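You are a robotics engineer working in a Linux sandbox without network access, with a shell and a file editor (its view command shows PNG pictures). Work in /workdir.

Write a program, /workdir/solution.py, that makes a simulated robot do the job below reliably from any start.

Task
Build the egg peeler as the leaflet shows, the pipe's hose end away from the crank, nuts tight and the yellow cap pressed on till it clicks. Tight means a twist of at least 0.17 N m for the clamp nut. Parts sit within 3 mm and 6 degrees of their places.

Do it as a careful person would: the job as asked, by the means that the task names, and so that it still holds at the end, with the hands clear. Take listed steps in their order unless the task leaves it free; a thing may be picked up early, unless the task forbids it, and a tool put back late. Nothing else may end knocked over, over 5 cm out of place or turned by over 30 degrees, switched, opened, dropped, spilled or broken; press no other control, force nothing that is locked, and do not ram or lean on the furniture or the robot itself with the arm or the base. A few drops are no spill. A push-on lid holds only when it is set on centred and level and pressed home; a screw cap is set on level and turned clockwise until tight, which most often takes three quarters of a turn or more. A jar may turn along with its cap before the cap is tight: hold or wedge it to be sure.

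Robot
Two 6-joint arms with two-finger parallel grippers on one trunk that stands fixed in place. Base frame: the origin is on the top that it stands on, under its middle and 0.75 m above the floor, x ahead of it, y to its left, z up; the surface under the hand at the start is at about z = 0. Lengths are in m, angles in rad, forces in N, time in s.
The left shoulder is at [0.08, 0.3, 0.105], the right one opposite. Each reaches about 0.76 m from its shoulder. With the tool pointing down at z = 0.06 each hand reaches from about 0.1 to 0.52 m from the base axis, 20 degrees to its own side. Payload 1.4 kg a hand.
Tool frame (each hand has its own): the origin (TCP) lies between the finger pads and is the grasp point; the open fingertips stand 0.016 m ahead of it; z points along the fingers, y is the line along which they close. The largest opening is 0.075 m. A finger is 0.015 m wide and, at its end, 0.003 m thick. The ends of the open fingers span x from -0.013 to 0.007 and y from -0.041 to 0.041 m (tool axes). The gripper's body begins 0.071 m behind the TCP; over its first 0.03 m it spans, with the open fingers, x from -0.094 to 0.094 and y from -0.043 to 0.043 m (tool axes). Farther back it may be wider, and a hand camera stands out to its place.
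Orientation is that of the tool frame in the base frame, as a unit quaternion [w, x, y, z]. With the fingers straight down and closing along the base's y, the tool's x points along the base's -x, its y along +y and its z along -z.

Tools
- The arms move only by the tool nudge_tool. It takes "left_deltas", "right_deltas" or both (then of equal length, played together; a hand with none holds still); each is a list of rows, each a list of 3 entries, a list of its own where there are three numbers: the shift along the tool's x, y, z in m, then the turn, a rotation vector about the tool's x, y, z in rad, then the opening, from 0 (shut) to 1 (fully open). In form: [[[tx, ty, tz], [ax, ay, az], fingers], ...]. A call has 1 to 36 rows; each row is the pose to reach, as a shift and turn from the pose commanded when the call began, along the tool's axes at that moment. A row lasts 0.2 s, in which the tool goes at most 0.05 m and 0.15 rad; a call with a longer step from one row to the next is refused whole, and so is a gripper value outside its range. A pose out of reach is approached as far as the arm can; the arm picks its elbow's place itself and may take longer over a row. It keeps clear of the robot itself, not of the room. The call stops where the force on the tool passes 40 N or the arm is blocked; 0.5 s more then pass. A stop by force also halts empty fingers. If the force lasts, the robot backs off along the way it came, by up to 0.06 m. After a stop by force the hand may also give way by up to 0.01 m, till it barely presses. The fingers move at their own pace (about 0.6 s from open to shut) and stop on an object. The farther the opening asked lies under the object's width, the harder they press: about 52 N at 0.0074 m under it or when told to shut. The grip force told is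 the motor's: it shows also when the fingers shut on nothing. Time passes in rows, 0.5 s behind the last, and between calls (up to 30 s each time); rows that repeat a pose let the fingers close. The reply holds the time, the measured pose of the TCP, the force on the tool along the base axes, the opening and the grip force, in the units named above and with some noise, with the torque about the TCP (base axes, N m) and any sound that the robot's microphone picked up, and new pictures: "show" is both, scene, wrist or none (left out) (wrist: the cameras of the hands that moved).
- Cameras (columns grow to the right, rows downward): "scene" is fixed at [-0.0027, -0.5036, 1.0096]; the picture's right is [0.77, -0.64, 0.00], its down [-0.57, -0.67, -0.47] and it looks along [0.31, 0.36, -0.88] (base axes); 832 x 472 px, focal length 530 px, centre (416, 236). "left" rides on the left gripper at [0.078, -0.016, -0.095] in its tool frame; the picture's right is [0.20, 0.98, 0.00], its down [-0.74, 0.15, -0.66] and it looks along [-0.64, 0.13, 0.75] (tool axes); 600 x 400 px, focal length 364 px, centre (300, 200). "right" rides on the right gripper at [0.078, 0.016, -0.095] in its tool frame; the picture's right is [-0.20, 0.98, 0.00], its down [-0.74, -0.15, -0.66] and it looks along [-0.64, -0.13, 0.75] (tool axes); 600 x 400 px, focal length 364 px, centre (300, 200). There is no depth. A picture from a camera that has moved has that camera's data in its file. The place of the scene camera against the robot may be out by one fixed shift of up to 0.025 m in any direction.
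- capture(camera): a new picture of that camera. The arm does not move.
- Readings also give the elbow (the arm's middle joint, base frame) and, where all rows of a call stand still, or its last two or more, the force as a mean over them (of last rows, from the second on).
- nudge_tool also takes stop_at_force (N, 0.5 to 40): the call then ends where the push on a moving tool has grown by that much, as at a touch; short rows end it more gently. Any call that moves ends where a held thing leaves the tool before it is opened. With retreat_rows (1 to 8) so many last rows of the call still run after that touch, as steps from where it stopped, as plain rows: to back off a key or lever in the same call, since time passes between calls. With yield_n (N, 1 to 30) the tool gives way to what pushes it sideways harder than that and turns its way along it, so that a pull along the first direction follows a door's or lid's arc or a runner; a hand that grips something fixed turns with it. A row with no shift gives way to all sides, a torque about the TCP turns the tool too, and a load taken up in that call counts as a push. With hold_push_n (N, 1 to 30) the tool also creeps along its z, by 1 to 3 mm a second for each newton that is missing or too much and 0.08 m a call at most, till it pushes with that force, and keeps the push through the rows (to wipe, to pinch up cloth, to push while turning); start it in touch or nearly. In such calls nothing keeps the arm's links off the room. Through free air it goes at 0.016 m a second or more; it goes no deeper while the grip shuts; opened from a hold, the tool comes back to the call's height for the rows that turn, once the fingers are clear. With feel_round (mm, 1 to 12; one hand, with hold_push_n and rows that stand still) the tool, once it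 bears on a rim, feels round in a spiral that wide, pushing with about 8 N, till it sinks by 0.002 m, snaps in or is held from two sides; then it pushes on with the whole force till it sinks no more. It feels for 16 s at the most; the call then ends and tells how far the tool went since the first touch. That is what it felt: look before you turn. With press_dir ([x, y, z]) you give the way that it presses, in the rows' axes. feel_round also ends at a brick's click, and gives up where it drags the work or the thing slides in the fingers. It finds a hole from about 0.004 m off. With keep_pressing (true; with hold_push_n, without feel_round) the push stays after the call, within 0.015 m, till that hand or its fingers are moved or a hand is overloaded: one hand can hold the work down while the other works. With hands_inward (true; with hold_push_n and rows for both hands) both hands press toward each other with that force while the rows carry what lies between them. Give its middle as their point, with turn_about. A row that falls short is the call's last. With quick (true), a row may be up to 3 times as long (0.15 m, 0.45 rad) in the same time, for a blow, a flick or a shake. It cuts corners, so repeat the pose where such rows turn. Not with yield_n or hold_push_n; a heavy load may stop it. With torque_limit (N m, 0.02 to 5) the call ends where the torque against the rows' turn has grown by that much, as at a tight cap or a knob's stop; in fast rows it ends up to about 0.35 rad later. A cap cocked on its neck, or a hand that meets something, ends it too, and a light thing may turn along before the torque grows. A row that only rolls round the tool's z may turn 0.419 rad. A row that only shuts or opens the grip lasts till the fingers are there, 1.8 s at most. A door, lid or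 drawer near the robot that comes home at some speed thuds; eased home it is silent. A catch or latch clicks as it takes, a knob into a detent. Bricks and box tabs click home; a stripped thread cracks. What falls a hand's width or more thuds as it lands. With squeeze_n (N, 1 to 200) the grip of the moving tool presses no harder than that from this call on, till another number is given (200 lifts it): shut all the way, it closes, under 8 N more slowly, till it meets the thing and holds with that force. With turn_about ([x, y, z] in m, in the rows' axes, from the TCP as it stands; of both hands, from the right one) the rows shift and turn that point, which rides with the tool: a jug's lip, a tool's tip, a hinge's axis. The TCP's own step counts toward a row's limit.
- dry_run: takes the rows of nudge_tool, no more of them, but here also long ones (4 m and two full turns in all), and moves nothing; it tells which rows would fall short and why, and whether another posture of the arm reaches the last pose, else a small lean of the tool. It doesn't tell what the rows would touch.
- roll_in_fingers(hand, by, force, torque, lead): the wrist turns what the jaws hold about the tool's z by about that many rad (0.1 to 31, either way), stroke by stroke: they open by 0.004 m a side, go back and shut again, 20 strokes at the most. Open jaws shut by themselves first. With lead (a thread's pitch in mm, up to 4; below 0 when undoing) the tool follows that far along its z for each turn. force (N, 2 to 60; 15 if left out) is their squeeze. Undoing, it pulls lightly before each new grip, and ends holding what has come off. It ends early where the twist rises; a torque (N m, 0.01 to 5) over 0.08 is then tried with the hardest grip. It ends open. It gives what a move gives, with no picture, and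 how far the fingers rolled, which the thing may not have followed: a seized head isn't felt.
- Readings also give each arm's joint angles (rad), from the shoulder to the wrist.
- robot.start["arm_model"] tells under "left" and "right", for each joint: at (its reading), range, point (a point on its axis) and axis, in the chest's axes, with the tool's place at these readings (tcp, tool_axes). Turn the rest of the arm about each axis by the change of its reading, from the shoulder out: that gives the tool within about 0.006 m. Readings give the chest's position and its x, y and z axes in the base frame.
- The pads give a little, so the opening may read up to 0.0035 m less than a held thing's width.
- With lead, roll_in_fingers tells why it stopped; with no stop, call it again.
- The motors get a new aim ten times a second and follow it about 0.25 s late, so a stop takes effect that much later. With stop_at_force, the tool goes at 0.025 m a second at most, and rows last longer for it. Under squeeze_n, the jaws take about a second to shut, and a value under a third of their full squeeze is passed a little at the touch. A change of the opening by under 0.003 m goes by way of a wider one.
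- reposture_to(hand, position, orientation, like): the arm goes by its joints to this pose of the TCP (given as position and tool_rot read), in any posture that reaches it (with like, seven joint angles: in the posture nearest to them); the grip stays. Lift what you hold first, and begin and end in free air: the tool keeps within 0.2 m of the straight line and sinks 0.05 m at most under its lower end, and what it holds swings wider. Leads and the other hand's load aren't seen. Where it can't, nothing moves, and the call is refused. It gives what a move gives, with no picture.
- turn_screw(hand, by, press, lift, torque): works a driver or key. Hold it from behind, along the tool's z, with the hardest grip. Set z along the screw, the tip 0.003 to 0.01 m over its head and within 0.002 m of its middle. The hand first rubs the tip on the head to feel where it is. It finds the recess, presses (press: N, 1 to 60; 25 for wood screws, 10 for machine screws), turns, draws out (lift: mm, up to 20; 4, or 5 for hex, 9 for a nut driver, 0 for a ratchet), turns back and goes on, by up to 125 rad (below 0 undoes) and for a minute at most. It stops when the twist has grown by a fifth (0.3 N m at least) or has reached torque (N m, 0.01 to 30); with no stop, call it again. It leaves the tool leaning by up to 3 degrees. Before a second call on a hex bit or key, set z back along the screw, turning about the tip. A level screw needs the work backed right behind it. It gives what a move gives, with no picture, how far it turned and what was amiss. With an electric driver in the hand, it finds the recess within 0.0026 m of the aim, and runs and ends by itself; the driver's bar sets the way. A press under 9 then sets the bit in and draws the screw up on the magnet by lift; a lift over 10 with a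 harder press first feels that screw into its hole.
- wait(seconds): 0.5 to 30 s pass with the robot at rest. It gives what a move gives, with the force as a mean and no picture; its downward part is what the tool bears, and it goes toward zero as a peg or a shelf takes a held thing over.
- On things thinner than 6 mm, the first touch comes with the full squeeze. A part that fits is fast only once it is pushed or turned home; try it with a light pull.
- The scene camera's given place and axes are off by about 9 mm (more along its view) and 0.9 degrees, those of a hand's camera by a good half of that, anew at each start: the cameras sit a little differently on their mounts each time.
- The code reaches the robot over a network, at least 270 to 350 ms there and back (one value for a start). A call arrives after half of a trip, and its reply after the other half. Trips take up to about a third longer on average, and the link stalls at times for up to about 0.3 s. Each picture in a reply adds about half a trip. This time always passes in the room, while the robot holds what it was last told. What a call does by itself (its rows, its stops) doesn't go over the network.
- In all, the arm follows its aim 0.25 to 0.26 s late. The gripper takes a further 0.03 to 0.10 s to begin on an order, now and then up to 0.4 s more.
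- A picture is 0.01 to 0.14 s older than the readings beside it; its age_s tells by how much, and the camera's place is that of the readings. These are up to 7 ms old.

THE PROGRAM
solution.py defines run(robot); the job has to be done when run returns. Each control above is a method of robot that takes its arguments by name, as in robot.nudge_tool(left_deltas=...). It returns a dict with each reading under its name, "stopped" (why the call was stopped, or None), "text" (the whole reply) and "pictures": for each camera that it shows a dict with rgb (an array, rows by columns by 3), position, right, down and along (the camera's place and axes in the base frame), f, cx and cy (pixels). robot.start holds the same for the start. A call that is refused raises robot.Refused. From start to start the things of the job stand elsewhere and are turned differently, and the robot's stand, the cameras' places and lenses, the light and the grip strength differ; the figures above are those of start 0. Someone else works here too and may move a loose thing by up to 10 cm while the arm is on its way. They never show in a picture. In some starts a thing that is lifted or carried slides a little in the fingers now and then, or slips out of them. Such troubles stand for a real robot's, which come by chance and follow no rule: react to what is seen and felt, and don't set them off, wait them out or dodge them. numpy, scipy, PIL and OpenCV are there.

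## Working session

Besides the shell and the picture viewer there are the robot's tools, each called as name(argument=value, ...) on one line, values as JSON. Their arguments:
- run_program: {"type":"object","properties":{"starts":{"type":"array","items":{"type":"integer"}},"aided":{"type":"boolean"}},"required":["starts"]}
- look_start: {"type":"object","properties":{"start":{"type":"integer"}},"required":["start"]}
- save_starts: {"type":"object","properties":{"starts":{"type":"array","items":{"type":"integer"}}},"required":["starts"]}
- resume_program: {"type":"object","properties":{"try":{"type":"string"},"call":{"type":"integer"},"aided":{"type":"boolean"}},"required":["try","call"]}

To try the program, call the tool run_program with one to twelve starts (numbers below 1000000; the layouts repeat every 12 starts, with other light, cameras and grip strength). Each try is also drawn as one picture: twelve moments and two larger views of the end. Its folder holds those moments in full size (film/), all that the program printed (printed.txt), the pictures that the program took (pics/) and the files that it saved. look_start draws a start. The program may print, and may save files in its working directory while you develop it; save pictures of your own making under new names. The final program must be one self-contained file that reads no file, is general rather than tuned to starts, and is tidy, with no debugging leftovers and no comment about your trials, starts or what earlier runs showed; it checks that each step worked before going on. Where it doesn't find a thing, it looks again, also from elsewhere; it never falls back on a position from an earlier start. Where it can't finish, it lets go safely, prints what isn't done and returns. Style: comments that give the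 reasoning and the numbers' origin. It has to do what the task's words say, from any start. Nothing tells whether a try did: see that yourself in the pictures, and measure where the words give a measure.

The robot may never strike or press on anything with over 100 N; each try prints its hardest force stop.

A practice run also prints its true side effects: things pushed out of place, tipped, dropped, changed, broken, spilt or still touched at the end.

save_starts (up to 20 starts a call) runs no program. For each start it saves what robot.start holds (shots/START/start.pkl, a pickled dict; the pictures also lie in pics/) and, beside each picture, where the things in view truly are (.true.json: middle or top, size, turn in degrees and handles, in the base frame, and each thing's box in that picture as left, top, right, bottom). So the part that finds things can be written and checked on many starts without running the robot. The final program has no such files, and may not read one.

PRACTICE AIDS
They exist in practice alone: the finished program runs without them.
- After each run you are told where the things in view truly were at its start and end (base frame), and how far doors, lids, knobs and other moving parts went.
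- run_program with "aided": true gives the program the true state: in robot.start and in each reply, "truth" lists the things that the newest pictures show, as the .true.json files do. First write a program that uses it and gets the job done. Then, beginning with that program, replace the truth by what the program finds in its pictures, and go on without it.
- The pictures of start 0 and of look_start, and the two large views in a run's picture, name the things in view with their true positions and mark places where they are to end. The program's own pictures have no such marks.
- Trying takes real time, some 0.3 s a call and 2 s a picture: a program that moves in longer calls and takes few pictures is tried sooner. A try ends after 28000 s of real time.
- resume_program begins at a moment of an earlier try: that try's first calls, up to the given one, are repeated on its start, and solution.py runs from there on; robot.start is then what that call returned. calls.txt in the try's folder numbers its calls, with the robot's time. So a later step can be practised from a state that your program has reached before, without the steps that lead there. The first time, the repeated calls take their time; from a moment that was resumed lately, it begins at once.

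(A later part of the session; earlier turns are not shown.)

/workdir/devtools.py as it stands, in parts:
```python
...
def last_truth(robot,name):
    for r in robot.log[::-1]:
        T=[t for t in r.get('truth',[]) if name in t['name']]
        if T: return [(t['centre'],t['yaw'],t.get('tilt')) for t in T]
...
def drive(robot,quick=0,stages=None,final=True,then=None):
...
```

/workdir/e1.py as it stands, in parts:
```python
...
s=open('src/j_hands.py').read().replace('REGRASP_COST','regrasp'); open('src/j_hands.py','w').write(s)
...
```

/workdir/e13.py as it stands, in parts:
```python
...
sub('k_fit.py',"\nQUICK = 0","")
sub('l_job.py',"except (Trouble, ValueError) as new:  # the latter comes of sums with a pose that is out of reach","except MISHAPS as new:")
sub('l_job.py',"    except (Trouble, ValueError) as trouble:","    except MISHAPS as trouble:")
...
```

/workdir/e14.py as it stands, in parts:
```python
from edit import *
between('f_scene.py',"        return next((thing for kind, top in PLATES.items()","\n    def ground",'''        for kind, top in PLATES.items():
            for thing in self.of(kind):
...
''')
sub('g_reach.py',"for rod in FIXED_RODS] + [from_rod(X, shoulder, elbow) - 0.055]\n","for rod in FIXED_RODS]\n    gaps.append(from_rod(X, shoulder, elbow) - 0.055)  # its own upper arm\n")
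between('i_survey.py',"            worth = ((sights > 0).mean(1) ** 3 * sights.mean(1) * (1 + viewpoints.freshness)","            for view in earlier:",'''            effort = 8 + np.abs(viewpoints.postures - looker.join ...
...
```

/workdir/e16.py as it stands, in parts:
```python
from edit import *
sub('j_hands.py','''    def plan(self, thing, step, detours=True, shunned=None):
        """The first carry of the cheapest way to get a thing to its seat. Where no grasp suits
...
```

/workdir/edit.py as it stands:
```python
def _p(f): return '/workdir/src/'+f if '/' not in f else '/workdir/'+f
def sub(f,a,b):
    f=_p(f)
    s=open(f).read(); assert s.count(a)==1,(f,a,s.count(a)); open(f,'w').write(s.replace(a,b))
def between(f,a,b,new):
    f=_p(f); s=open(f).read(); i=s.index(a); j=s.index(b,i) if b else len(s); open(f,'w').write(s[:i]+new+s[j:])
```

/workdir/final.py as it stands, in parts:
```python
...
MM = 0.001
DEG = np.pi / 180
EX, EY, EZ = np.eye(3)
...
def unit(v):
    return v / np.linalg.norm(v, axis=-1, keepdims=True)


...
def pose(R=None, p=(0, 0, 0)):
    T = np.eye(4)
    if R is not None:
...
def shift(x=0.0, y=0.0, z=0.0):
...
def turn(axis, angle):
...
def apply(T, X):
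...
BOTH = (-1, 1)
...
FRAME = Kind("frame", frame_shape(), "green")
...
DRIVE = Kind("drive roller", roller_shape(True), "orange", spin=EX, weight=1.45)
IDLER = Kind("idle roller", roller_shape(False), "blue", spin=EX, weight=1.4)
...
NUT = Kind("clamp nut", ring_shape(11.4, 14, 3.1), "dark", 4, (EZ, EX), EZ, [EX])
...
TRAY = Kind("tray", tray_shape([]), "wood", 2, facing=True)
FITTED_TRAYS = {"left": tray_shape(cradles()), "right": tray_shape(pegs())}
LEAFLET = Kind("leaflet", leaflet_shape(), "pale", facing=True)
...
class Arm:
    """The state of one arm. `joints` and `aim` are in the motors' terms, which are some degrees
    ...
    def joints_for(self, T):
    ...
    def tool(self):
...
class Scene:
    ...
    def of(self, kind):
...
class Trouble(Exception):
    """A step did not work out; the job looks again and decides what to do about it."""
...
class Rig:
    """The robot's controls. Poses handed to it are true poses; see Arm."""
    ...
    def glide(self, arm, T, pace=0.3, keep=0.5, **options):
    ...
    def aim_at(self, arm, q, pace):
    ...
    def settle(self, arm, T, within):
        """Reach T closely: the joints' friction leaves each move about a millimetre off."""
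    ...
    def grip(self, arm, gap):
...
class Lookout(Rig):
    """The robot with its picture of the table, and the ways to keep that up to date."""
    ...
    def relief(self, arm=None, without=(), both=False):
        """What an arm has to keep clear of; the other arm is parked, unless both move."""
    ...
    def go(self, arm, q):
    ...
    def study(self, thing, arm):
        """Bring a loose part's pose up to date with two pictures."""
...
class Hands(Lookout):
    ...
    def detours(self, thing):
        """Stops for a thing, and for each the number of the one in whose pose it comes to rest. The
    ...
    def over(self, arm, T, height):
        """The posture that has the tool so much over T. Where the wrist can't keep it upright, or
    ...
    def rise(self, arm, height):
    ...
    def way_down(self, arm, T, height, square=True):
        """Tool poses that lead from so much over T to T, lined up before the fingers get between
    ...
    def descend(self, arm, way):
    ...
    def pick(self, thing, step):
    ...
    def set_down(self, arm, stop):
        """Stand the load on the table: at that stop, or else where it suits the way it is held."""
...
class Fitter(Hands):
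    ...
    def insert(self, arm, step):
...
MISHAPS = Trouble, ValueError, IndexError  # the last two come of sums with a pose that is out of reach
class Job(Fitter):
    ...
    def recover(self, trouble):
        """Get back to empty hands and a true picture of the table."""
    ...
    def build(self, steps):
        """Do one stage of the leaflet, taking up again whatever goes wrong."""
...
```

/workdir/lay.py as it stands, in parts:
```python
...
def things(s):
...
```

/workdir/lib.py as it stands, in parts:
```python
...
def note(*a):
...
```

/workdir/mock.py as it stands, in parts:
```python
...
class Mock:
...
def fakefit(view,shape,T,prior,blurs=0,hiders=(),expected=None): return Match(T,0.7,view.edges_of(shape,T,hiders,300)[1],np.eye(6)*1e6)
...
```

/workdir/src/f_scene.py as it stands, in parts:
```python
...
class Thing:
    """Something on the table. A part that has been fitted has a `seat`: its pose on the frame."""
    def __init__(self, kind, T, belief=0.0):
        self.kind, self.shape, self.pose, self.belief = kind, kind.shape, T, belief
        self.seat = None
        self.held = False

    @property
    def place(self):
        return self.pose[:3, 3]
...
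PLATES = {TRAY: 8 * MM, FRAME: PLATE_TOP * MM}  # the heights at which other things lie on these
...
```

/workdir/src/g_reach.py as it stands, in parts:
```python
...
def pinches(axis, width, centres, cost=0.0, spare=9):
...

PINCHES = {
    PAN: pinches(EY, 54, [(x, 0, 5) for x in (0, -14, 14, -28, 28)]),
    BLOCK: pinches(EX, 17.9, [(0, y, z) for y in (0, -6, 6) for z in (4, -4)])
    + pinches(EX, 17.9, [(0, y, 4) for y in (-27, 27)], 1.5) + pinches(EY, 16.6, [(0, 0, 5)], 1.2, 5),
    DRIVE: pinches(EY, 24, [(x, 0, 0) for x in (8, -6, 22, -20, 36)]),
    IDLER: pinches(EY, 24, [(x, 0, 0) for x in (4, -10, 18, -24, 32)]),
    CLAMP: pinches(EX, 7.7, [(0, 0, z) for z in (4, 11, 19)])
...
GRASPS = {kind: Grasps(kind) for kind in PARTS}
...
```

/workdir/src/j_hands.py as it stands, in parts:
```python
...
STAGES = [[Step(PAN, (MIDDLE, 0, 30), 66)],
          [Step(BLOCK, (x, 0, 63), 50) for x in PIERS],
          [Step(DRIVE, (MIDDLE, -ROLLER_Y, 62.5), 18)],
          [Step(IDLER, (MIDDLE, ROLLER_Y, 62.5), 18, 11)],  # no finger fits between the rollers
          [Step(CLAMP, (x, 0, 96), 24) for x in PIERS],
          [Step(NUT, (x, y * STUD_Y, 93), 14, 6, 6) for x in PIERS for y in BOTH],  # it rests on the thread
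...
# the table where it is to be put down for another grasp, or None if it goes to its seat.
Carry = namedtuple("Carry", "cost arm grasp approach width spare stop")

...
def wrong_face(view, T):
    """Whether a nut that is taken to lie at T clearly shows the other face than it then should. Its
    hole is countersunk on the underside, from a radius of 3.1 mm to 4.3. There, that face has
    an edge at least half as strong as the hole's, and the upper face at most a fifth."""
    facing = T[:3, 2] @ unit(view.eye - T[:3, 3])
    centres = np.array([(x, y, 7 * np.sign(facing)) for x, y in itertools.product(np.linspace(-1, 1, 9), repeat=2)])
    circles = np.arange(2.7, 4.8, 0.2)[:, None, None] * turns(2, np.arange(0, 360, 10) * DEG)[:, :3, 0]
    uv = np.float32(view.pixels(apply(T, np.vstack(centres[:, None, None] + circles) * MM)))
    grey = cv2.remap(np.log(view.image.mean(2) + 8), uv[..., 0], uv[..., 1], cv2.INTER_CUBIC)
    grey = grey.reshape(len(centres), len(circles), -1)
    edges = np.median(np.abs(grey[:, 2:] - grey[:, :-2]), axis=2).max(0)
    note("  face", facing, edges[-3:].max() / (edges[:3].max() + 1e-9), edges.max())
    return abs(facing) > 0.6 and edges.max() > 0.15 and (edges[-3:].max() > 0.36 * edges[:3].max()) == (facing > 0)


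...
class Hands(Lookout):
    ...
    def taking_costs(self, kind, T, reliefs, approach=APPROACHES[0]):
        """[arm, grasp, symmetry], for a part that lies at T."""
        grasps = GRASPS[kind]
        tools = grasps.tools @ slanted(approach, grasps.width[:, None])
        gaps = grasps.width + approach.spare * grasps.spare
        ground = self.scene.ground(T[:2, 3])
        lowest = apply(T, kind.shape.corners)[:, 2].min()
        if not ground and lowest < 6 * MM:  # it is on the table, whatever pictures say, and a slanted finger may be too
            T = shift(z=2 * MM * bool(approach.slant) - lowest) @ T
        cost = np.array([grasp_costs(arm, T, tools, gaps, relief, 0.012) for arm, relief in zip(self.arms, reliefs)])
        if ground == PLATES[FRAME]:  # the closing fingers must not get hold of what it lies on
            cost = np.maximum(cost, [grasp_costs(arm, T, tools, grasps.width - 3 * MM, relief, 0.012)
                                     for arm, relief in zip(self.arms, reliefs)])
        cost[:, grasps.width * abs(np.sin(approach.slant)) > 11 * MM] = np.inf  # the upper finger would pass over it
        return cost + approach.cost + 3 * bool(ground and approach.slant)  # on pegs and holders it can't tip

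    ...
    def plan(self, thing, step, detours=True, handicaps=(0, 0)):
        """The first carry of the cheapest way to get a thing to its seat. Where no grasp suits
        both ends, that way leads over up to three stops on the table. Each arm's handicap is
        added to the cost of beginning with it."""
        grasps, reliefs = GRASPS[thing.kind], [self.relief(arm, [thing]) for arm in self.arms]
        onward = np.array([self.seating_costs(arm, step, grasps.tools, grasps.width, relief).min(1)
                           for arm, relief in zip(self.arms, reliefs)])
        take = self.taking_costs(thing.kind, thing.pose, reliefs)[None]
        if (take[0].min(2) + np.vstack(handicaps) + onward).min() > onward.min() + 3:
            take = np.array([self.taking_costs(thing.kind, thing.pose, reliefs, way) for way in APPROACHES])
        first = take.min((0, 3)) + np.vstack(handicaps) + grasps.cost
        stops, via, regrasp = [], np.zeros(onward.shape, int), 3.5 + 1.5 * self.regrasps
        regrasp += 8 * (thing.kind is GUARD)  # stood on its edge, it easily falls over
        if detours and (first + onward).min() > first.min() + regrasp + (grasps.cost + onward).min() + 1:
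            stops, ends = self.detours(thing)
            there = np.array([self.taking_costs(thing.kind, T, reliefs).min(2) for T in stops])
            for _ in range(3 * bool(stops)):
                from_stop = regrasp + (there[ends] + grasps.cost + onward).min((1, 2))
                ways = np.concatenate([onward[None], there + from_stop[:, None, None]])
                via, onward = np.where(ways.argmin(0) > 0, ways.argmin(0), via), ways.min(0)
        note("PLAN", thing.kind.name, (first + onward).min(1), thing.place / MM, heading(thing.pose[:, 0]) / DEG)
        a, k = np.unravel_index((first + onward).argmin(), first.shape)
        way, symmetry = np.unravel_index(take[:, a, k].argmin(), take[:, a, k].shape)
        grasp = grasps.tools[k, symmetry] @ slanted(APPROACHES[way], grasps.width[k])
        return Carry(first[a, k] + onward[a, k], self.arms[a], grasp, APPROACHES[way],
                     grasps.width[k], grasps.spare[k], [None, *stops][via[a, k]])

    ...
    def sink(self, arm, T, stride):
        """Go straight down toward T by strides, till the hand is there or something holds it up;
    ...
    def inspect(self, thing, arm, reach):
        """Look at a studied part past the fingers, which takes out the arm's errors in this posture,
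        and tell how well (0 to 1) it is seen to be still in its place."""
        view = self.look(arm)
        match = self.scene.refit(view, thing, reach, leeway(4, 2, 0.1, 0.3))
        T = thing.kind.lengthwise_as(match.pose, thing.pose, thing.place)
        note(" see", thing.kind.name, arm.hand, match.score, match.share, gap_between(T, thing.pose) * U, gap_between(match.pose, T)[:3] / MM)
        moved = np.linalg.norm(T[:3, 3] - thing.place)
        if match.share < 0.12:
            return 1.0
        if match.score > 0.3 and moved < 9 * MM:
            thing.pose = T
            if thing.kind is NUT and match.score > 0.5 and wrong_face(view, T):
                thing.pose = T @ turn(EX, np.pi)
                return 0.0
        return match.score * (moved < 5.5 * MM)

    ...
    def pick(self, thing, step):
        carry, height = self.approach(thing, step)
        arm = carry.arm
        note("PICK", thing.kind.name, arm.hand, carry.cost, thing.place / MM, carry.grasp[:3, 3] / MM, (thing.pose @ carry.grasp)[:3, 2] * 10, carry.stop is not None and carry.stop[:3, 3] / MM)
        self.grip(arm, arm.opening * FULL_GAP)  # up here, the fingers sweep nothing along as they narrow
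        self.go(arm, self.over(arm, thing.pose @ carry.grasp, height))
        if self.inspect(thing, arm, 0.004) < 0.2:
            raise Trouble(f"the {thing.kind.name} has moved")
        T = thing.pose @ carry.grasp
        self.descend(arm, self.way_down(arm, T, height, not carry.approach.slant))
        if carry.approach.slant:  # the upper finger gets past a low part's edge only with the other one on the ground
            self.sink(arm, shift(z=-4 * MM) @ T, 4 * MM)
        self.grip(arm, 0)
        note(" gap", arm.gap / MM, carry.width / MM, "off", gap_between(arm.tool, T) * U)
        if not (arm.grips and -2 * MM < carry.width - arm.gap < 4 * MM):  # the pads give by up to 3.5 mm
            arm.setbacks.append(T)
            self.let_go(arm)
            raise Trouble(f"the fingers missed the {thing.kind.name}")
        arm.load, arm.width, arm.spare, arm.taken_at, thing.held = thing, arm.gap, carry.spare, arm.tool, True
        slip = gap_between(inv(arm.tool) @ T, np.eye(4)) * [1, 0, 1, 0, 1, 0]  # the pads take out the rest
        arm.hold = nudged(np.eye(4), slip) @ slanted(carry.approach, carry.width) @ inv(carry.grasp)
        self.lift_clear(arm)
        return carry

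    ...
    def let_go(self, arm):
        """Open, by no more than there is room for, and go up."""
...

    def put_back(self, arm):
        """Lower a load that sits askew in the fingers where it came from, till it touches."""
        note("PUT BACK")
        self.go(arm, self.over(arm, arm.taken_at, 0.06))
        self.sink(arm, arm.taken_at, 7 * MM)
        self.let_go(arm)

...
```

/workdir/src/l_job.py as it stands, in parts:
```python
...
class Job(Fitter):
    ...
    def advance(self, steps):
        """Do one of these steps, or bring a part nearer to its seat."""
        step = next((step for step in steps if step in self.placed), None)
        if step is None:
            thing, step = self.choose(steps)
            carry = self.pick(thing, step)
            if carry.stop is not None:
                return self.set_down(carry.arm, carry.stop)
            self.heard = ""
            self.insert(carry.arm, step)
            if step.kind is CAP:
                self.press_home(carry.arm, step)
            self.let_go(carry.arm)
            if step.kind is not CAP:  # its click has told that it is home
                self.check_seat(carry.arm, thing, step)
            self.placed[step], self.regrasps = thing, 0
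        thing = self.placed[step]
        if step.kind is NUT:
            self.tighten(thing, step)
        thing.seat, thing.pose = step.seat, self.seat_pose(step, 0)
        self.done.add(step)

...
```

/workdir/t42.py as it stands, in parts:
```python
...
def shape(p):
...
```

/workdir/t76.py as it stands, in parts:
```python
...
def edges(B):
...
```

```bash
cd /workdir; cp -r src src_old13; cat > e17.py <<'EOF'
from edit import *
sub('f_scene.py','''        self.held = False

''','''        self.held = False
        self.proof = 0.0  # for a nut: how clear the sight was that last showed it to lie the other way up

''')
sub('j_hands.py','''    """Whether a nut that is taken to lie at T clearly shows the other face than it then should. Its
    hole is countersunk on the underside, from a radius of 3.1 mm to 4.3. There, that face has
    an edge at least half as strong as the hole's, and the upper face at most a fifth."""
''','''    """How clearly (over 0, if at all) a nut that is taken to lie at T shows the other face than it then
    should. Its hole is countersunk on the underside, from a radius of 3.1 mm to 4.3. There, that face
    has an edge at least half as strong as the hole's, and the upper face mostly under a fifth."""
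''')
sub('j_hands.py','''    return abs(facing) > 0.6 and edges.max() > 0.15 and (edges[-3:].max() > 0.36 * edges[:3].max()) == (facing > 0)
''','''    if abs(facing) < 0.6 or edges.max() < 0.15:
        return 0.0
    return (edges[-3:].max() - 0.36 * edges[:3].max()) * np.sign(facing)
''')
sub('j_hands.py','''            if thing.kind is NUT and match.score > 0.5 and wrong_face(view, T):
                thing.pose = T @ turn(EX, np.pi)
                return 0.0
''','''            proof = wrong_face(view, T) if thing.kind is NUT and match.score > 0.5 else 0.0
            if proof > 1.2 * thing.proof:  # a dim or blurred picture can't overturn a clearer one
                thing.pose, thing.proof = T @ turn(EX, np.pi), proof
                return 0.0
''')
sub('j_hands.py','''        if self.inspect(thing, arm, 0.004) < 0.2:
            raise Trouble(f"the {thing.kind.name} has moved")
        T = thing.pose @ carry.grasp
''','''        T, proof = thing.pose @ carry.grasp, thing.proof
        if self.inspect(thing, arm, 0.004) < 0.2:
            if thing.proof == proof:  # it may only show badly from here
                arm.setbacks.append(T)
            raise Trouble(f"the {thing.kind.name} does not lie as it did")
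        T, thing.proof = thing.pose @ carry.grasp, 0.0
''')
sub('g_reach.py','''PINCHES = {
''','''# A roller that lies against something may have only its ends free. Such a pinch gets it to a stop.
MAKESHIFT = 9
ROLLER_ENDS = pinches(EY, 8, [(86, 0, 0)], MAKESHIFT, 6) + pinches(EY, 8, [(-86, 0, 0)], MAKESHIFT + 1, 6)

PINCHES = {
''')
sub('g_reach.py','''(8, -6, 22, -20, 36)]),''','''(8, -6, 22, -20, 36)]) + ROLLER_ENDS
    + pinches(EY, 17, [(122.5, 0, 0)], MAKESHIFT + 1),''')
sub('g_reach.py','''(4, -10, 18, -24, 32)]),''','''(4, -10, 18, -24, 32)]) + ROLLER_ENDS,''')
sub('j_hands.py','''                           for arm, relief in zip(self.arms, reliefs)])
        take =''','''                           for arm, relief in zip(self.arms, reliefs)])
        onward[:, grasps.cost >= MAKESHIFT] = np.inf
        take =''')
EOF
python e17.py; cat > t131.py <<'EOF'
from mockr import *
lib.fit=fakefit; lib.slid=lambda v,s,T,*a:T; lib.rate=lambda v,k,T,h,b,p:fakefit(v,k.shape,T,p,b,h)
lib.Lookout.seek=lambda s,k,p: s.scene.things.extend(t for t in s.all if t.kind is k and t not in s.scene.things)
lib.Rig.push=lambda s,arm,T,force,place=None: s.aim_at(arm,arm.joints_for(T),0.18); lib.Arm.orders=lambda s,a:a
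print({k.name:(round(g.cost.max(),1),len(g.cost)) for k,g in GRASPS.items()})
for dx,dy in eval(sys.argv[1]):
    R=Mock(0); J=Job(R); sc=J.scene
    sc.things.append(Thing(FRAME,shift(0.331,0.107)@turn(EZ,-100*DEG)))
    tr=Thing(TRAY,shift(0.38,-0.22)); tr.shape=FITTED_TRAYS['right']; tl=Thing(TRAY,shift(0.38,0.41)); tl.shape=FITTED_TRAYS['left']
    sc.things+=[Thing(LEAFLET,shift(0.555,0.1)),tr,tl,Thing(IDLER,shift(0.4245,0.4215,0.026)@turn(EZ,-90*DEG),1),Thing(DRIVE,shift(0.402+dx,0.424+dy,0.0205)@turn(EZ,-90*DEG),1)]; J.all=list(sc.things)
    def nt(*a):
        if a[0] in('PICK','TROUBLE','SET'): note(*a)
    lib.note=nt; print('case',dx,dy); t0=time.time()
    try: J.build(STAGES[2]); print('done',len(J.done),time.time()-t0)
    except MISHAPS as e: print('FAIL',e)
EOF
(timeout 100 python t131.py "[(0,0),(0,0.02)]" > /tmp/o1.txt 2>&1 &  timeout 100 python t131.py "[(0,-0.015),(-0.004,0),(-0.01,0)]" > /tmp/o2.txt 2>&1; wait); cat /tmp/o1.txt /tmp/o2.txt | cut -c1-250
```

```text
{'shell pan': (np.float64(1.5), 936), 'bearing block': (np.float64(3.6), 1714), 'drive roller': (np.float64(10.8), 1096), 'idle roller': (np.float64(10.8), 996), 'bearing clamp': (np.float64(3.8), 1090), 'clamp nut': (np.float64(2.8), 432), 'side gua
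case 0 0
PICK drive roller left 15.31 [402. 424.  20.5] [118.6  0.  10.5] [-0. -1.7 -9.8] [300. 400. 21.]
SET drive roller [300. 400. 21.] [-0. -0. -2.5 -0.  0. -0. ] 
PICK drive roller left 0.25 [300. 400. 21.] [6. 0. 8.] [ 0.  0. -10.] False
done 1 15.460828065872192
case 0 0.02
PICK drive roller left 14.00 [402. 444.  20.5] [-84.  0.  8.] [ -0.  0. -10.] [200. 40. 13.]
SET drive roller [200. 40. 13.] [-0.  0. -2.5 0.  0.  0. ] 
PICK drive roller left 0.25 [200. 40. 13.] [10. 0. 8.] [ -0. -0. -10.] False
done 1 15.517158031463623
{'shell pan': (np.float64(1.5), 936), 'bearing block': (np.float64(3.6), 1714), 'drive roller': (np.float64(10.8), 1096), 'idle roller': (np.float64(10.8), 996), 'bearing clamp': (np.float64(3.8), 1090), 'clamp nut': (np.float64(2.8), 432), 'side gua
case 0 -0.015
PICK drive roller left 14.61 [402. 409.  20.5] [118.6  0.  10.5] [-0. -1.7 -9.8] [300. 400. 21.]
SET drive roller [300. 400. 21.] [-0. -0. -2.5 -0.  0. -0. ] 
PICK drive roller left 0.25 [300. 400. 21.] [6. 0. 8.] [ 0.  0. -10.] False
done 1 15.454818964004517
case -0.004 0
PICK drive roller left 14.70 [398. 424.  20.5] [-84.  0.  8.] [ -0.  0. -10.] [200. 40. 13.]
SET drive roller [200. 40. 13.] [-0.  0. -2.5 0.  0.  0. ] 
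PICK drive roller left 0.25 [200. 40. 13.] [10. 0. 8.] [ -0. -0. -10.] False
done 1 15.574246883392334
case -0.01 0
PICK drive roller left 2.67 [392. 424.  20.5] [10. -2.8 10.6] [ 2.6 0. -9.7] False
done 1 2.510931968688965
```

```bash
cd /workdir; cat > solution.py <<'EOF'
import sys; sys.path.insert(0,'/workdir')
from devtools import *
def then(J):
    step=STAGES[2][0]; th=J.scene.of(DRIVE)[0]; idl=J.scene.of(IDLER)[0]
    carry=J.pick(th,step); arm=carry.arm; T0=th.pose.copy()
    ax=unit(T0[:3,0]*[1,1,0]); d=unit(np.cross(EZ,ax)); d*=np.sign(d@(idl.place-T0[:3,3]))
    stop=shift(*(0.021*d))@T0; stop[2,3]=0.0207
    J.set_down(arm,stop); lib.note('PUT',th.place/MM)
    J.grip(arm,0.0)
    G=pose(np.c_[np.cross(d,-EZ),d,-EZ],th.place-0.022*d+0.012*EZ)
    G2=G@turn(EZ,np.pi)
    G=min((G,G2),key=lambda X:np.linalg.norm(X[:3,:3]-arm.tool[:3,:3]))
    arm.opening=0.02
    J.go(arm,J.over(arm,G,0.04)); J.descend(arm,J.way_down(arm,G,0.04))
    J.glide(arm,shift(*0.0175*d)@G,0.05); J.glide(arm,G,0.1); J.rise(arm,0.05)
    th.pose=shift(*0.011*d)@th.pose
    trouble=None
    for k in range(4):
        try:
            if trouble: J.recover(trouble); trouble=None
            th=J.scene.of(DRIVE)[0]
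            carry=J.pick(th,step); lib.note('TRUTH',str(last_truth(NS(log=[J.robot.last]),'roller')))
            J.set_down(carry.arm,carry.stop if carry.stop is not None else J.detours(th)[0][0]); J.study(th,carry.arm); lib.note('END',th.place/MM); break
        except MISHAPS as e: lib.note('TROUBLE',e); trouble=e
from types import SimpleNamespace as NS
def run(robot): drive(robot,quick=0,stages=[],final=False,then=then)
EOF
```

```text
(no output)
```

run_program(starts=[110,1,8,9], aided=true)

```text
start 110: the program ran to its end; ended at 367 s after 102 calls; force stops 0; side effects: none; picture: runs/043_start110/film.png
truly, at the start (base frame, m): peeler frame middle [0.331, 0.107, 0.053], turned -100.0 degrees; shell pan middle [0.27, 0.375, 0.022], turned 39.0 degrees; bearing block middle [0.368, 0.578, 0.013], turned 95.0 degrees; bearing block middle [0.131, 0.153, 0.013], turned 131.0 degrees; drive roller middle [0.369, 0.408, 0.026], turned -90.0 degrees; idle roller middle [0.424, 0.418, 0.026], turned -90.0 degrees; spray pipe middle [0.569, 0.449, 0.009], turned 103.0 degrees; bearing clamp middle [0.315, -0.399, 0.032], turned -61.0 degrees; side guard middle [0.435, -0.17, 0.031], turned -90.0 degrees; bearing clamp middle [0.146, -0.013, 0.032], turned 169.0 degrees; side guard middle [0.49, -0.17, 0.031], turned -90.0 degrees; crank wheel middle [0.501, -0.381, 0.024], turned 43.0 degrees; clamp nut middle [0.383, -0.149, 0.015], turned 29.0 degrees; clamp nut middle [0.295, -0.206, 0.015], turned 171.0 degrees; clamp nut middle [0.36, -0.202, 0.015], turned 69.0 degrees; spindle cap middle [0.164, -0.102, 0.008], turned 101.0 degrees
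truly, at the end (base frame, m): peeler frame middle [0.331, 0.107, 0.053], turned -100.0 degrees; shell pan middle [0.27, 0.375, 0.022], turned 39.0 degrees; bearing block middle [0.368, 0.578, 0.013], turned 95.0 degrees; bearing block middle [0.131, 0.153, 0.013], turned 131.0 degrees; drive roller middle [0.225, 0.134, 0.012], turned 83.0 degrees; idle roller middle [0.426, 0.419, 0.026], turned -90.0 degrees; spray pipe middle [0.569, 0.449, 0.009], turned 103.0 degrees; bearing clamp middle [0.315, -0.399, 0.032], turned -61.0 degrees; side guard middle [0.435, -0.17, 0.031], turned -90.0 degrees; bearing clamp middle [0.146, -0.013, 0.032], turned 169.0 degrees; side guard middle [0.49, -0.17, 0.031], turned -90.0 degrees; spacer middle [0.34, -0.103, 0.021], turned -84.0 degrees; crank wheel middle [0.501, -0.381, 0.024], turned 43.0 degrees; clamp nut middle [0.383, -0.149, 0.015], turned 29.0 degrees; clamp nut middle [0.21, -0.161, 0.011], turned 3.0 degrees; clamp nut middle [0.295, -0.206, 0.015], turned 171.0 degrees
done 0 calls 100 t 366.9 real 398 |

start 1: the program ran to its end; ended at 291 s after 91 calls; force stops 0; side effects: none; picture: runs/043_start1/film.png
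truly, at the start (base frame, m): peeler frame middle [0.33, -0.005, 0.053], turned -90.0 degrees; shell pan middle [0.162, 0.427, 0.018], turned 47.0 degrees; bearing block middle [0.171, 0.212, 0.018], turned -123.0 degrees; bearing block middle [0.449, 0.077, 0.013], turned 178.0 degrees; drive roller middle [0.353, 0.309, 0.026], turned -88.0 degrees; idle roller middle [0.408, 0.322, 0.026], turned -88.0 degrees; spray pipe middle [0.465, 0.318, 0.028], turned -88.0 degrees; bearing clamp middle [0.352, -0.307, 0.04], turned 117.0 degrees; side guard middle [0.435, -0.27, 0.031], turned -90.0 degrees; bearing clamp middle [0.09, -0.423, 0.032], turned 176.0 degrees; side guard middle [0.49, -0.27, 0.031], turned -90.0 degrees; spacer middle [0.25, -0.245, 0.021], turned 12.0 degrees; crank wheel middle [0.413, -0.432, 0.028], turned 55.0 degrees; clamp nut middle [0.09, 0.031, 0.007], turned 93.0 degrees; clamp nut middle [0.211, 0.006, 0.007], turned -21.0 degrees; spindle cap middle [0.148, -0.379, 0.008], turned 147.0 degrees
truly, at the end (base frame, m): peeler frame middle [0.33, -0.005, 0.053], turned -90.0 degrees; shell pan middle [0.162, 0.427, 0.018], turned 47.0 degrees; bearing block middle [0.17, 0.212, 0.018], turned -123.0 degrees; bearing block middle [0.449, 0.077, 0.013], turned 178.0 degrees; drive roller middle [0.132, 0.077, 0.012], turned 0.0 degrees; idle roller middle [0.409, 0.322, 0.026], turned -88.0 degrees; spray pipe middle [0.465, 0.318, 0.028], turned -88.0 degrees; bearing clamp middle [0.352, -0.307, 0.04], turned 117.0 degrees; side guard middle [0.435, -0.27, 0.031], turned -90.0 degrees; bearing clamp middle [0.09, -0.423, 0.032], turned 176.0 degrees; side guard middle [0.49, -0.27, 0.031], turned -90.0 degrees; spacer middle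 [0.25, -0.245, 0.021], turned 12.0 degrees; crank wheel middle [0.413, -0.432, 0.028], turned 55.0 degrees; clamp nut middle [0.442, -0.083, 0.007], turned 15.0 degrees; clamp nut middle [0.09, 0.031, 0.007], turned 93.0 degrees; clamp nut middle [0.15, -0.233, 0.007], turned -126.0 degrees
done 0 calls 89 t 291.3 real 339 |

start 8: the program ran to its end; ended at 446 s after 134 calls; force stops 0; side effects: none; picture: runs/043_start8/film.png
truly, at the start (base frame, m): peeler frame middle [0.321, 0.164, 0.053], turned -89.0 degrees; shell pan middle [0.154, 0.501, 0.019], turned 0.0 degrees; bearing block middle [0.175, 0.373, 0.018], turned 135.0 degrees; bearing block middle [0.469, 0.216, 0.013], turned 70.0 degrees; drive roller middle [0.35, 0.468, 0.026], turned -86.0 degrees; idle roller middle [0.404, 0.482, 0.026], turned -85.0 degrees; spray pipe middle [0.47, 0.577, 0.015], turned -72.0 degrees; bearing clamp middle [0.49, 0.066, 0.032], turned -22.0 degrees; side guard middle [0.419, -0.113, 0.031], turned -90.0 degrees; bearing clamp middle [0.226, -0.345, 0.032], turned -62.0 degrees; side guard middle [0.474, -0.113, 0.031], turned -90.0 degrees; spacer middle [0.202, 0.245, 0.013], turned 137.0 degrees; crank wheel middle [0.463, -0.323, 0.024], turned -66.0 degrees; clamp nut middle [0.197, 0.142, 0.007], turned 150.0 degrees; clamp nut middle [0.162, -0.065, 0.007], turned -131.0 degrees; clamp nut middle [0.056, -0.166, 0.007], turned 80.0 degrees
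truly, at the end (base frame, m): peeler frame middle [0.302, 0.15, 0.053], turned -79.0 degrees; shell pan middle [0.154, 0.501, 0.019], turned 0.0 degrees; bearing block middle [0.175, 0.373, 0.018], turned 135.0 degrees; bearing block middle [0.469, 0.216, 0.013], turned 70.0 degrees; drive roller middle [0.131, -0.033, 0.012], turned 28.0 degrees; idle roller middle [0.404, 0.482, 0.026], turned -85.0 degrees; spray pipe middle [0.47, 0.577, 0.015], turned -72.0 degrees; bearing clamp middle [0.49, 0.066, 0.032], turned -22.0 degrees; side guard middle [0.419, -0.113, 0.031], turned -90.0 degrees; bearing clamp middle [0.226, -0.345, 0.032], turned -62.0 degrees; side guard middle [0.474, -0.113, 0.031], turned -90.0 degrees; spacer middle [0.202, 0.245, 0.013], turned 137.0 degrees; crank wheel middle [0.463, -0.323, 0.024], turned -66.0 degrees; clamp nut middle [0.162, -0.065, 0.007], turned -131.0 degrees; clamp nut middle [0.056, -0.166, 0.007], turned 80.0 degrees; clamp nut middle [0.235, -0.211, 0.015], turned -93.0 degrees
done 0 calls 131 t 445.9 real 467 | 80:something holds the hand back

start 9: the program ran to its end; ended at 400 s after 119 calls; force stops 0; side effects: none; picture: runs/043_start9/film.png
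truly, at the start (base frame, m): peeler frame middle [0.275, 0.075, 0.053], turned -89.0 degrees; shell pan middle [0.163, 0.469, 0.021], turned 11.0 degrees; bearing block middle [0.212, 0.392, 0.021], turned -78.0 degrees; bearing block middle [0.58, 0.426, 0.013], turned 174.0 degrees; drive roller middle [0.319, 0.408, 0.026], turned -90.0 degrees; idle roller middle [0.374, 0.419, 0.026], turned -90.0 degrees; spray pipe middle [0.458, 0.363, 0.018], turned 88.0 degrees; bearing clamp middle [0.117, -0.195, 0.032], turned -118.0 degrees; side guard middle [0.385, -0.17, 0.031], turned -90.0 degrees; bearing clamp middle [0.254, -0.24, 0.04], turned -165.0 degrees; side guard middle [0.44, -0.17, 0.031], turned -90.0 degrees; spacer middle [0.173, -0.023, 0.013], turned -165.0 degrees; crank wheel middle [0.532, -0.201, 0.02], turned 147.0 degrees; clamp nut middle [0.212, -0.396, 0.007], turned -160.0 degrees; clamp nut middle [0.411, -0.352, 0.012], turned -117.0 degrees; clamp nut middle [0.129, 0.074, 0.007], turned -51.0 degrees
truly, at the end (base frame, m): peeler frame middle [0.275, 0.075, 0.053], turned -89.0 degrees; shell pan middle [0.163, 0.469, 0.021], turned 11.0 degrees; bearing block middle [0.212, 0.392, 0.021], turned -78.0 degrees; bearing block middle [0.58, 0.426, 0.013], turned 174.0 degrees; drive roller middle [0.385, 0.157, 0.012], turned 83.0 degrees; idle roller middle [0.375, 0.419, 0.026], turned -90.0 degrees; spray pipe middle [0.451, 0.363, 0.018], turned 88.0 degrees; bearing clamp middle [0.117, -0.195, 0.032], turned -118.0 degrees; side guard middle [0.385, -0.17, 0.031], turned -90.0 degrees; bearing clamp middle [0.254, -0.24, 0.04], turned -165.0 degrees; side guard middle [0.44, -0.17, 0.031], turned -90.0 degrees; spacer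 middle [0.173, -0.023, 0.013], turned -165.0 degrees; crank wheel middle [0.532, -0.201, 0.02], turned 147.0 degrees; clamp nut middle [0.212, -0.396, 0.007], turned -160.0 degrees; clamp nut middle [0.129, 0.074, 0.007], turned -51.0 degrees; spindle cap middle [0.42, -0.052, 0.008], turned -157.0 degrees
done 0 calls 117 t 400.2 real 431 |
```

```bash
cd /workdir; cp final_042.py solution.py; for s in 110 1 8 9; do echo == $s; sed -n '/PUT/,$p' runs/043_start$s/notes.txt | grep -v "PLAN\|study\| see " | cut -c1-200; done; P=runs/043_start8/pics; python mont.py /tmp/a.png 3 0.7 1 $(ls $P/*.png | sort | tail -14 | head -9)
```

```text
== 110
57 235 PUT [390.8 421.2 21.0]
70 269   tray 0.61 [4.1 1.6 0.0 0.0 0.0 -0.5]
73 284 PICK drive roller left 2.74 [390.8 422.3 15.4] [22.1 0.0 11.2] [1.3 -1.8 -9.8] False
80 302  gap 23.00 24.00 off [0.5 -0.2 1.0 0.0 -0.4 0.1]
81 304 TRUTH [([0.388, 0.408, 0.052], -90.0, 34), ([0.426, 0.419, 0.026], -90.0, 11)]
85 323   load 0.92 0.33 [0.5 -0.1 -3.0 -0.0 -0.6 0.2] [2.3 0.0 0.4]
87 332   load 0.92 0.33 [0.0 -0.0 -0.2 -0.0 -0.2 0.0] [2.2 0.0 0.4]
90 337 SET drive roller [220.0 120.0 13.0] [0.3 -0.9 -0.9 -0.3 0.0 -0.0] 
98 356 END [225.3 120.9 12.2]
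== 1
51 198 PUT [374.4 323.9 21.0]
64 226   tray 0.79 [1.5 -1.7 0.0 0.0 0.0 -0.1]
66 231 PICK drive roller left 2.22 [374.8 323.0 17.4] [6.0 0.0 11.0] [0.5 -0.1 -10.0] False
72 241  gap 22.90 24.00 off [-0.1 -0.2 0.9 0.0 -0.0 -0.1]
73 243 TRUTH [([0.374, 0.31, 0.05], -87.0, 11), ([0.409, 0.322, 0.026], -88.0, 11)]
75 252   load 0.71 0.50 [-0.0 0.1 -1.1 -0.0 -0.2 0.1] [1.5 0.0 0.0]
77 255   load 0.72 0.50 [0.1 0.1 0.3 -0.0 1.1 -0.2] [-0.7 0.0 0.0]
80 260 SET drive roller [120.0 80.0 13.0] [0.1 -0.6 -1.6 -0.5 -0.0 0.1] 
88 282 END [118.6 79.4 13.4]
== 8
51 209 PUT [369.4 481.3 21.0]
65 250 PICK drive roller left 17.62 [376.0 481.3 15.0] [-85.9 -2.9 10.8] [1.4 -1.6 -9.8] [120.0 80.0 13.0]
76 274  gap 7.10 8.00 off [0.6 0.8 1.1 0.1 -0.4 -0.2]
77 276 TRUTH [([0.376, 0.47, 0.048], -86.0, 12), ([0.404, 0.482, 0.026], -85.0, 11)]
80 296 TROUBLE something holds the hand back
81 297   load 0.07 0.27 [-0.0 -0.0 0.0 -0.1 -0.2 0.5] [-1.4 -0.0 -0.2]
86 320   load 0.38 0.20 [-11.5 0.0 26.6 0.1 -19.9 -0.5] [-2.3 0.0 -1.3]
89 332   load 0.29 0.21 [1.3 0.3 -2.3 -0.5 -2.4 0.7] [1.0 0.0 0.6]
92 338 SET drive roller [140.0 20.0 13.0] [1.6 0.3 -2.7 0.4 -0.4 -0.1] 
102 369 PICK drive roller left 0.25 [137.3 6.1 11.4] [6.0 -2.1 7.7] [0.0 0.0 -10.0] False
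108 379  gap 22.80 24.00 off [0.4 -0.3 0.8 0.1 -0.1 0.1]
109 382 TRUTH [([0.13, -0.008, 0.039], -110.0, 17), ([0.404, 0.482, 0.026], -85.0, 11)]
113 394   load 0.70 0.55 [0.0 -0.1 1.1 0.0 0.5 -0.4] [-2.7 0.0 0.0]
116 399   load 0.72 0.55 [0.0 0.0 0.1 0.0 0.2 -0.0] [-3.2 0.0 0.0]
119 404 SET drive roller [120.0 -40.0 13.0] [0.5 -1.4 -0.3 -0.5 -0.1 0.1] 
129 434   tray 0.59 [2.3 1.5 0.0 0.0 0.0 0.3]
129 434 END [121.1 -40.2 13.1]
== 9
72 286 PUT [338.8 422.0 21.0]
90 336 PICK drive roller left 1.28 [334.7 422.5 17.7] [-6.1 0.0 11.2] [0.8 1.8 -9.8] False
98 350  gap 23.10 24.00 off [0.1 0.4 0.4 0.3 -0.1 -0.1]
99 352 TRUTH [([0.334, 0.409, 0.05], -90.0, 56), ([0.375, 0.419, 0.026], -90.0, 11)]
102 366   load 0.91 0.32 [0.0 0.4 -0.6 -0.0 -1.0 0.2] [0.2 0.0 0.0]
105 370   load 0.92 0.32 [-0.1 0.1 0.3 0.0 0.0 -0.0] [-0.1 -0.0 -0.0]
108 375 SET drive roller [380.0 140.0 13.0] [0.6 1.9 -1.6 0.2 0.1 0.2] 
116 394 END [383.5 143.1 12.0]
```

View /tmp/a.png

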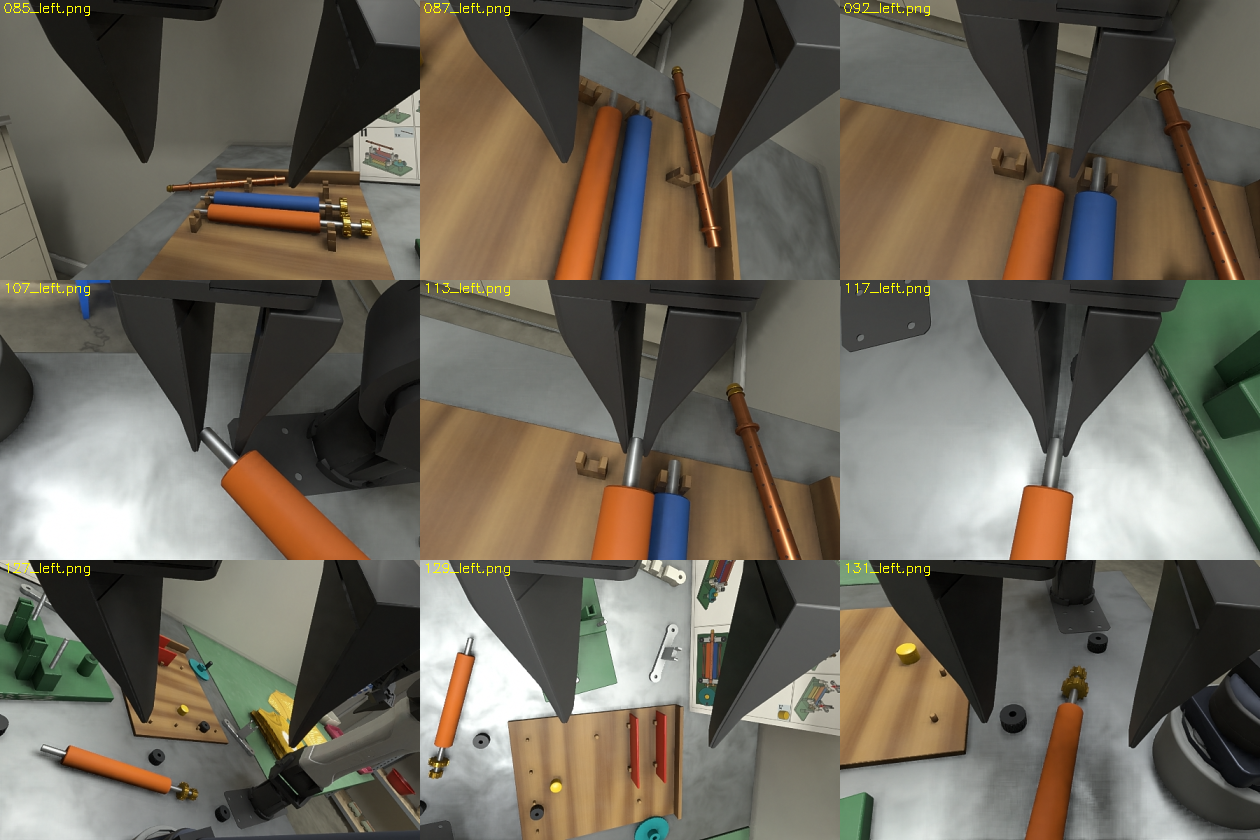

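```bash
cd /workdir; cat > e18.py <<'EOF'
from edit import *
sub('g_reach.py','''may have only its ends free. Such a pinch gets it to a stop.''','''may have only its ends free. Such a pinch only does to free it.''')
sub('j_hands.py','''Carry = namedtuple("Carry", "cost arm grasp approach width spare stop")''','''Carry = namedtuple("Carry", "cost arm grasp approach width spare stop makeshift")''')
sub('j_hands.py','''[None, *stops][via[a, k]])''','''[None, *stops][via[a, k]], grasps.cost[k] >= MAKESHIFT)''')
sub('j_hands.py','''    def put_back(self, arm):
''','''    def ease_out(self, arm):
        """A roller that is held by its end would droop on a carry. So it is only put a little aside,
        where it lies on nothing and is easiest to take by its middle."""
        thing, reliefs = arm.load, [self.relief(other) for other in self.arms]

        def cost(move):
            taking = self.taking_costs(thing.kind, move @ thing.pose, reliefs).min((0, 2)) + GRASPS[thing.kind].cost
            under = reliefs[0].under(apply(move @ thing.pose, thing.shape.edges[:, :3])).max()
            return min(taking.min(), 15) + 20 * (under > PLATES[TRAY] + MM) + 40 * np.linalg.norm(move[:3, 3])

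        side = unit(np.cross(thing.pose[:3, 0], EZ))
        T = min((shift(*way * far * MM * side) for way in BOTH for far in (7, 10, 13, 17, 24, 40, 60)), key=cost)
        self.settle(arm, shift(z=0.025) @ T @ arm.taken_at, 2 * MM)
        self.sink(arm, T @ arm.taken_at, 7 * MM)
        self.regrasps += 1
        self.let_go(arm)

    def put_back(self, arm):
''')
sub('l_job.py','''            if carry.stop is not None:
''','''            if carry.makeshift:
                return self.ease_out(carry.arm)
            if carry.stop is not None:
''')
EOF
python e18.py; grep -n "PLATES" src/*.py | head -4; grep -n "def bodies" -A6 src/f_scene.py; grep -n "def under" -A10 src/*.py | head -40; (timeout 100 python t131.py "[(0,0),(0,0.02)]" > /tmp/o1.txt 2>&1 &  timeout 100 python t131.py "[(0,-0.015),(-0.004,0)]" > /tmp/o2.txt 2>&1; wait); cat /tmp/o1.txt /tmp/o2.txt | cut -c1-150
```

```text
src/f_scene.py:76:PLATES = {TRAY: 8 * MM, FRAME: PLATE_TOP * MM}  # the heights at which other things lie on these
src/f_scene.py:128:        for kind, top in PLATES.items():
src/f_scene.py:136:        return PLATES[support.kind] if support else 0.0
src/j_hands.py:99:        if ground == PLATES[FRAME]:  # the closing fingers must not get hold of what it lies on
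111:    def bodies(self, without=()):
112-        return (ROBOT_PARTS + [(WALL, leaflet.pose) for leaflet in self.of(LEAFLET)]
113-                + [(thing.shape, thing.pose) for thing in self.things if thing not in without and not thing.held])
114-
115-    def hiders(self, view, T, radius, without=()):
116-        """The bodies that may stand between the camera and something at T."""
117-        sight = T[:3, 3] - view.eye
src/f_scene.py:64:    def under(self, X, widen=0):
src/f_scene.py-65-        """The greatest height within `widen` mm of each point."""
src/f_scene.py-66-        if widen not in self._widened:
src/f_scene.py-67-            self._widened[widen] = cv2.dilate(self.height, np.ones((2 * widen + 1,) * 2, np.uint8))
src/f_scene.py-68-        i, j = (np.clip((X[..., k] - self.LOW[k]) / MM + 0.5, 0, self.SIZE[k] - 1).astype(np.int32)
src/f_scene.py-69-                for k in (0, 1))
src/f_scene.py-70-        return self._widened[widen][i, j]
src/f_scene.py-71-
src/f_scene.py-72-    def clearance(self, X, widen=0):
src/f_scene.py-73-        return (X[..., 2] - self.under(X, widen)).min(-1)
src/f_scene.py-74-
--
src/f_scene.py:126:    def under(self, place):
src/f_scene.py-127-        """The tray or the frame whose plate lies under a place, if any does."""
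src/f_scene.py-128-        for kind, top in PLATES.items():
src/f_scene.py-129-            for thing in self.of(kind):
src/f_scene.py-130-                if kind.shape.depth(apply(inv(thing.pose), [[*place[:2], thing.place[2] + top - MM]]))[0] > 0:
src/f_scene.py-131-                    return thing
src/f_scene.py-132-        return None
src/f_scene.py-133-
src/f_scene.py-134-    def ground(self, place):
src/f_scene.py-135-        support = self.under(place)
src/f_scene.py-136-        return PLATES[support.kind] if support else 0.0
{'shell pan': (np.float64(1.5), 936), 'bearing block': (np.float64(3.6), 1714), 'drive roller': (np.float64(10.8), 1096), 'idle roller': (np.float64(1
case 0 0
PICK drive roller left 15.31 [402. 424.  20.5] [118.6  0.  10.5] [-0. -1.7 -9.8] [300. 400. 21.]
PICK drive roller left 0.25 [384.9 424.  20.5] [6. 0. 8.] [ -0.  0. -10.] False
done 1 18.6746723651886
case 0 0.02
PICK drive roller left 14.00 [402. 444.  20.5] [-84.  0.  8.] [ -0.  0. -10.] [200. 40. 13.]
PICK drive roller left 0.25 [341.9 444.  20.5] [10. 0. 8.] [ -0. -0. -10.] False
done 1 18.06651210784912
{'shell pan': (np.float64(1.5), 936), 'bearing block': (np.float64(3.6), 1714), 'drive roller': (np.float64(10.8), 1096), 'idle roller': (np.float64(1
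case 0 -0.015
PICK drive roller left 14.61 [402. 409.  20.5] [118.6  0.  10.5] [-0. -1.7 -9.8] [300. 400. 21.]
PICK drive roller left 0.25 [341.9 409.  20.5] [6. 0. 8.] [ -0.  0. -10.] False
done 1 18.98859977722168
case -0.004 0
PICK drive roller left 14.70 [398. 424.  20.5] [-84.  0.  8.] [ -0.  0. -10.] [200. 40. 13.]
PICK drive roller left 0.25 [384.9 424.  20.5] [6. 0. 8.] [ -0. -0. -10.] False
done 1 18.169684886932373
```

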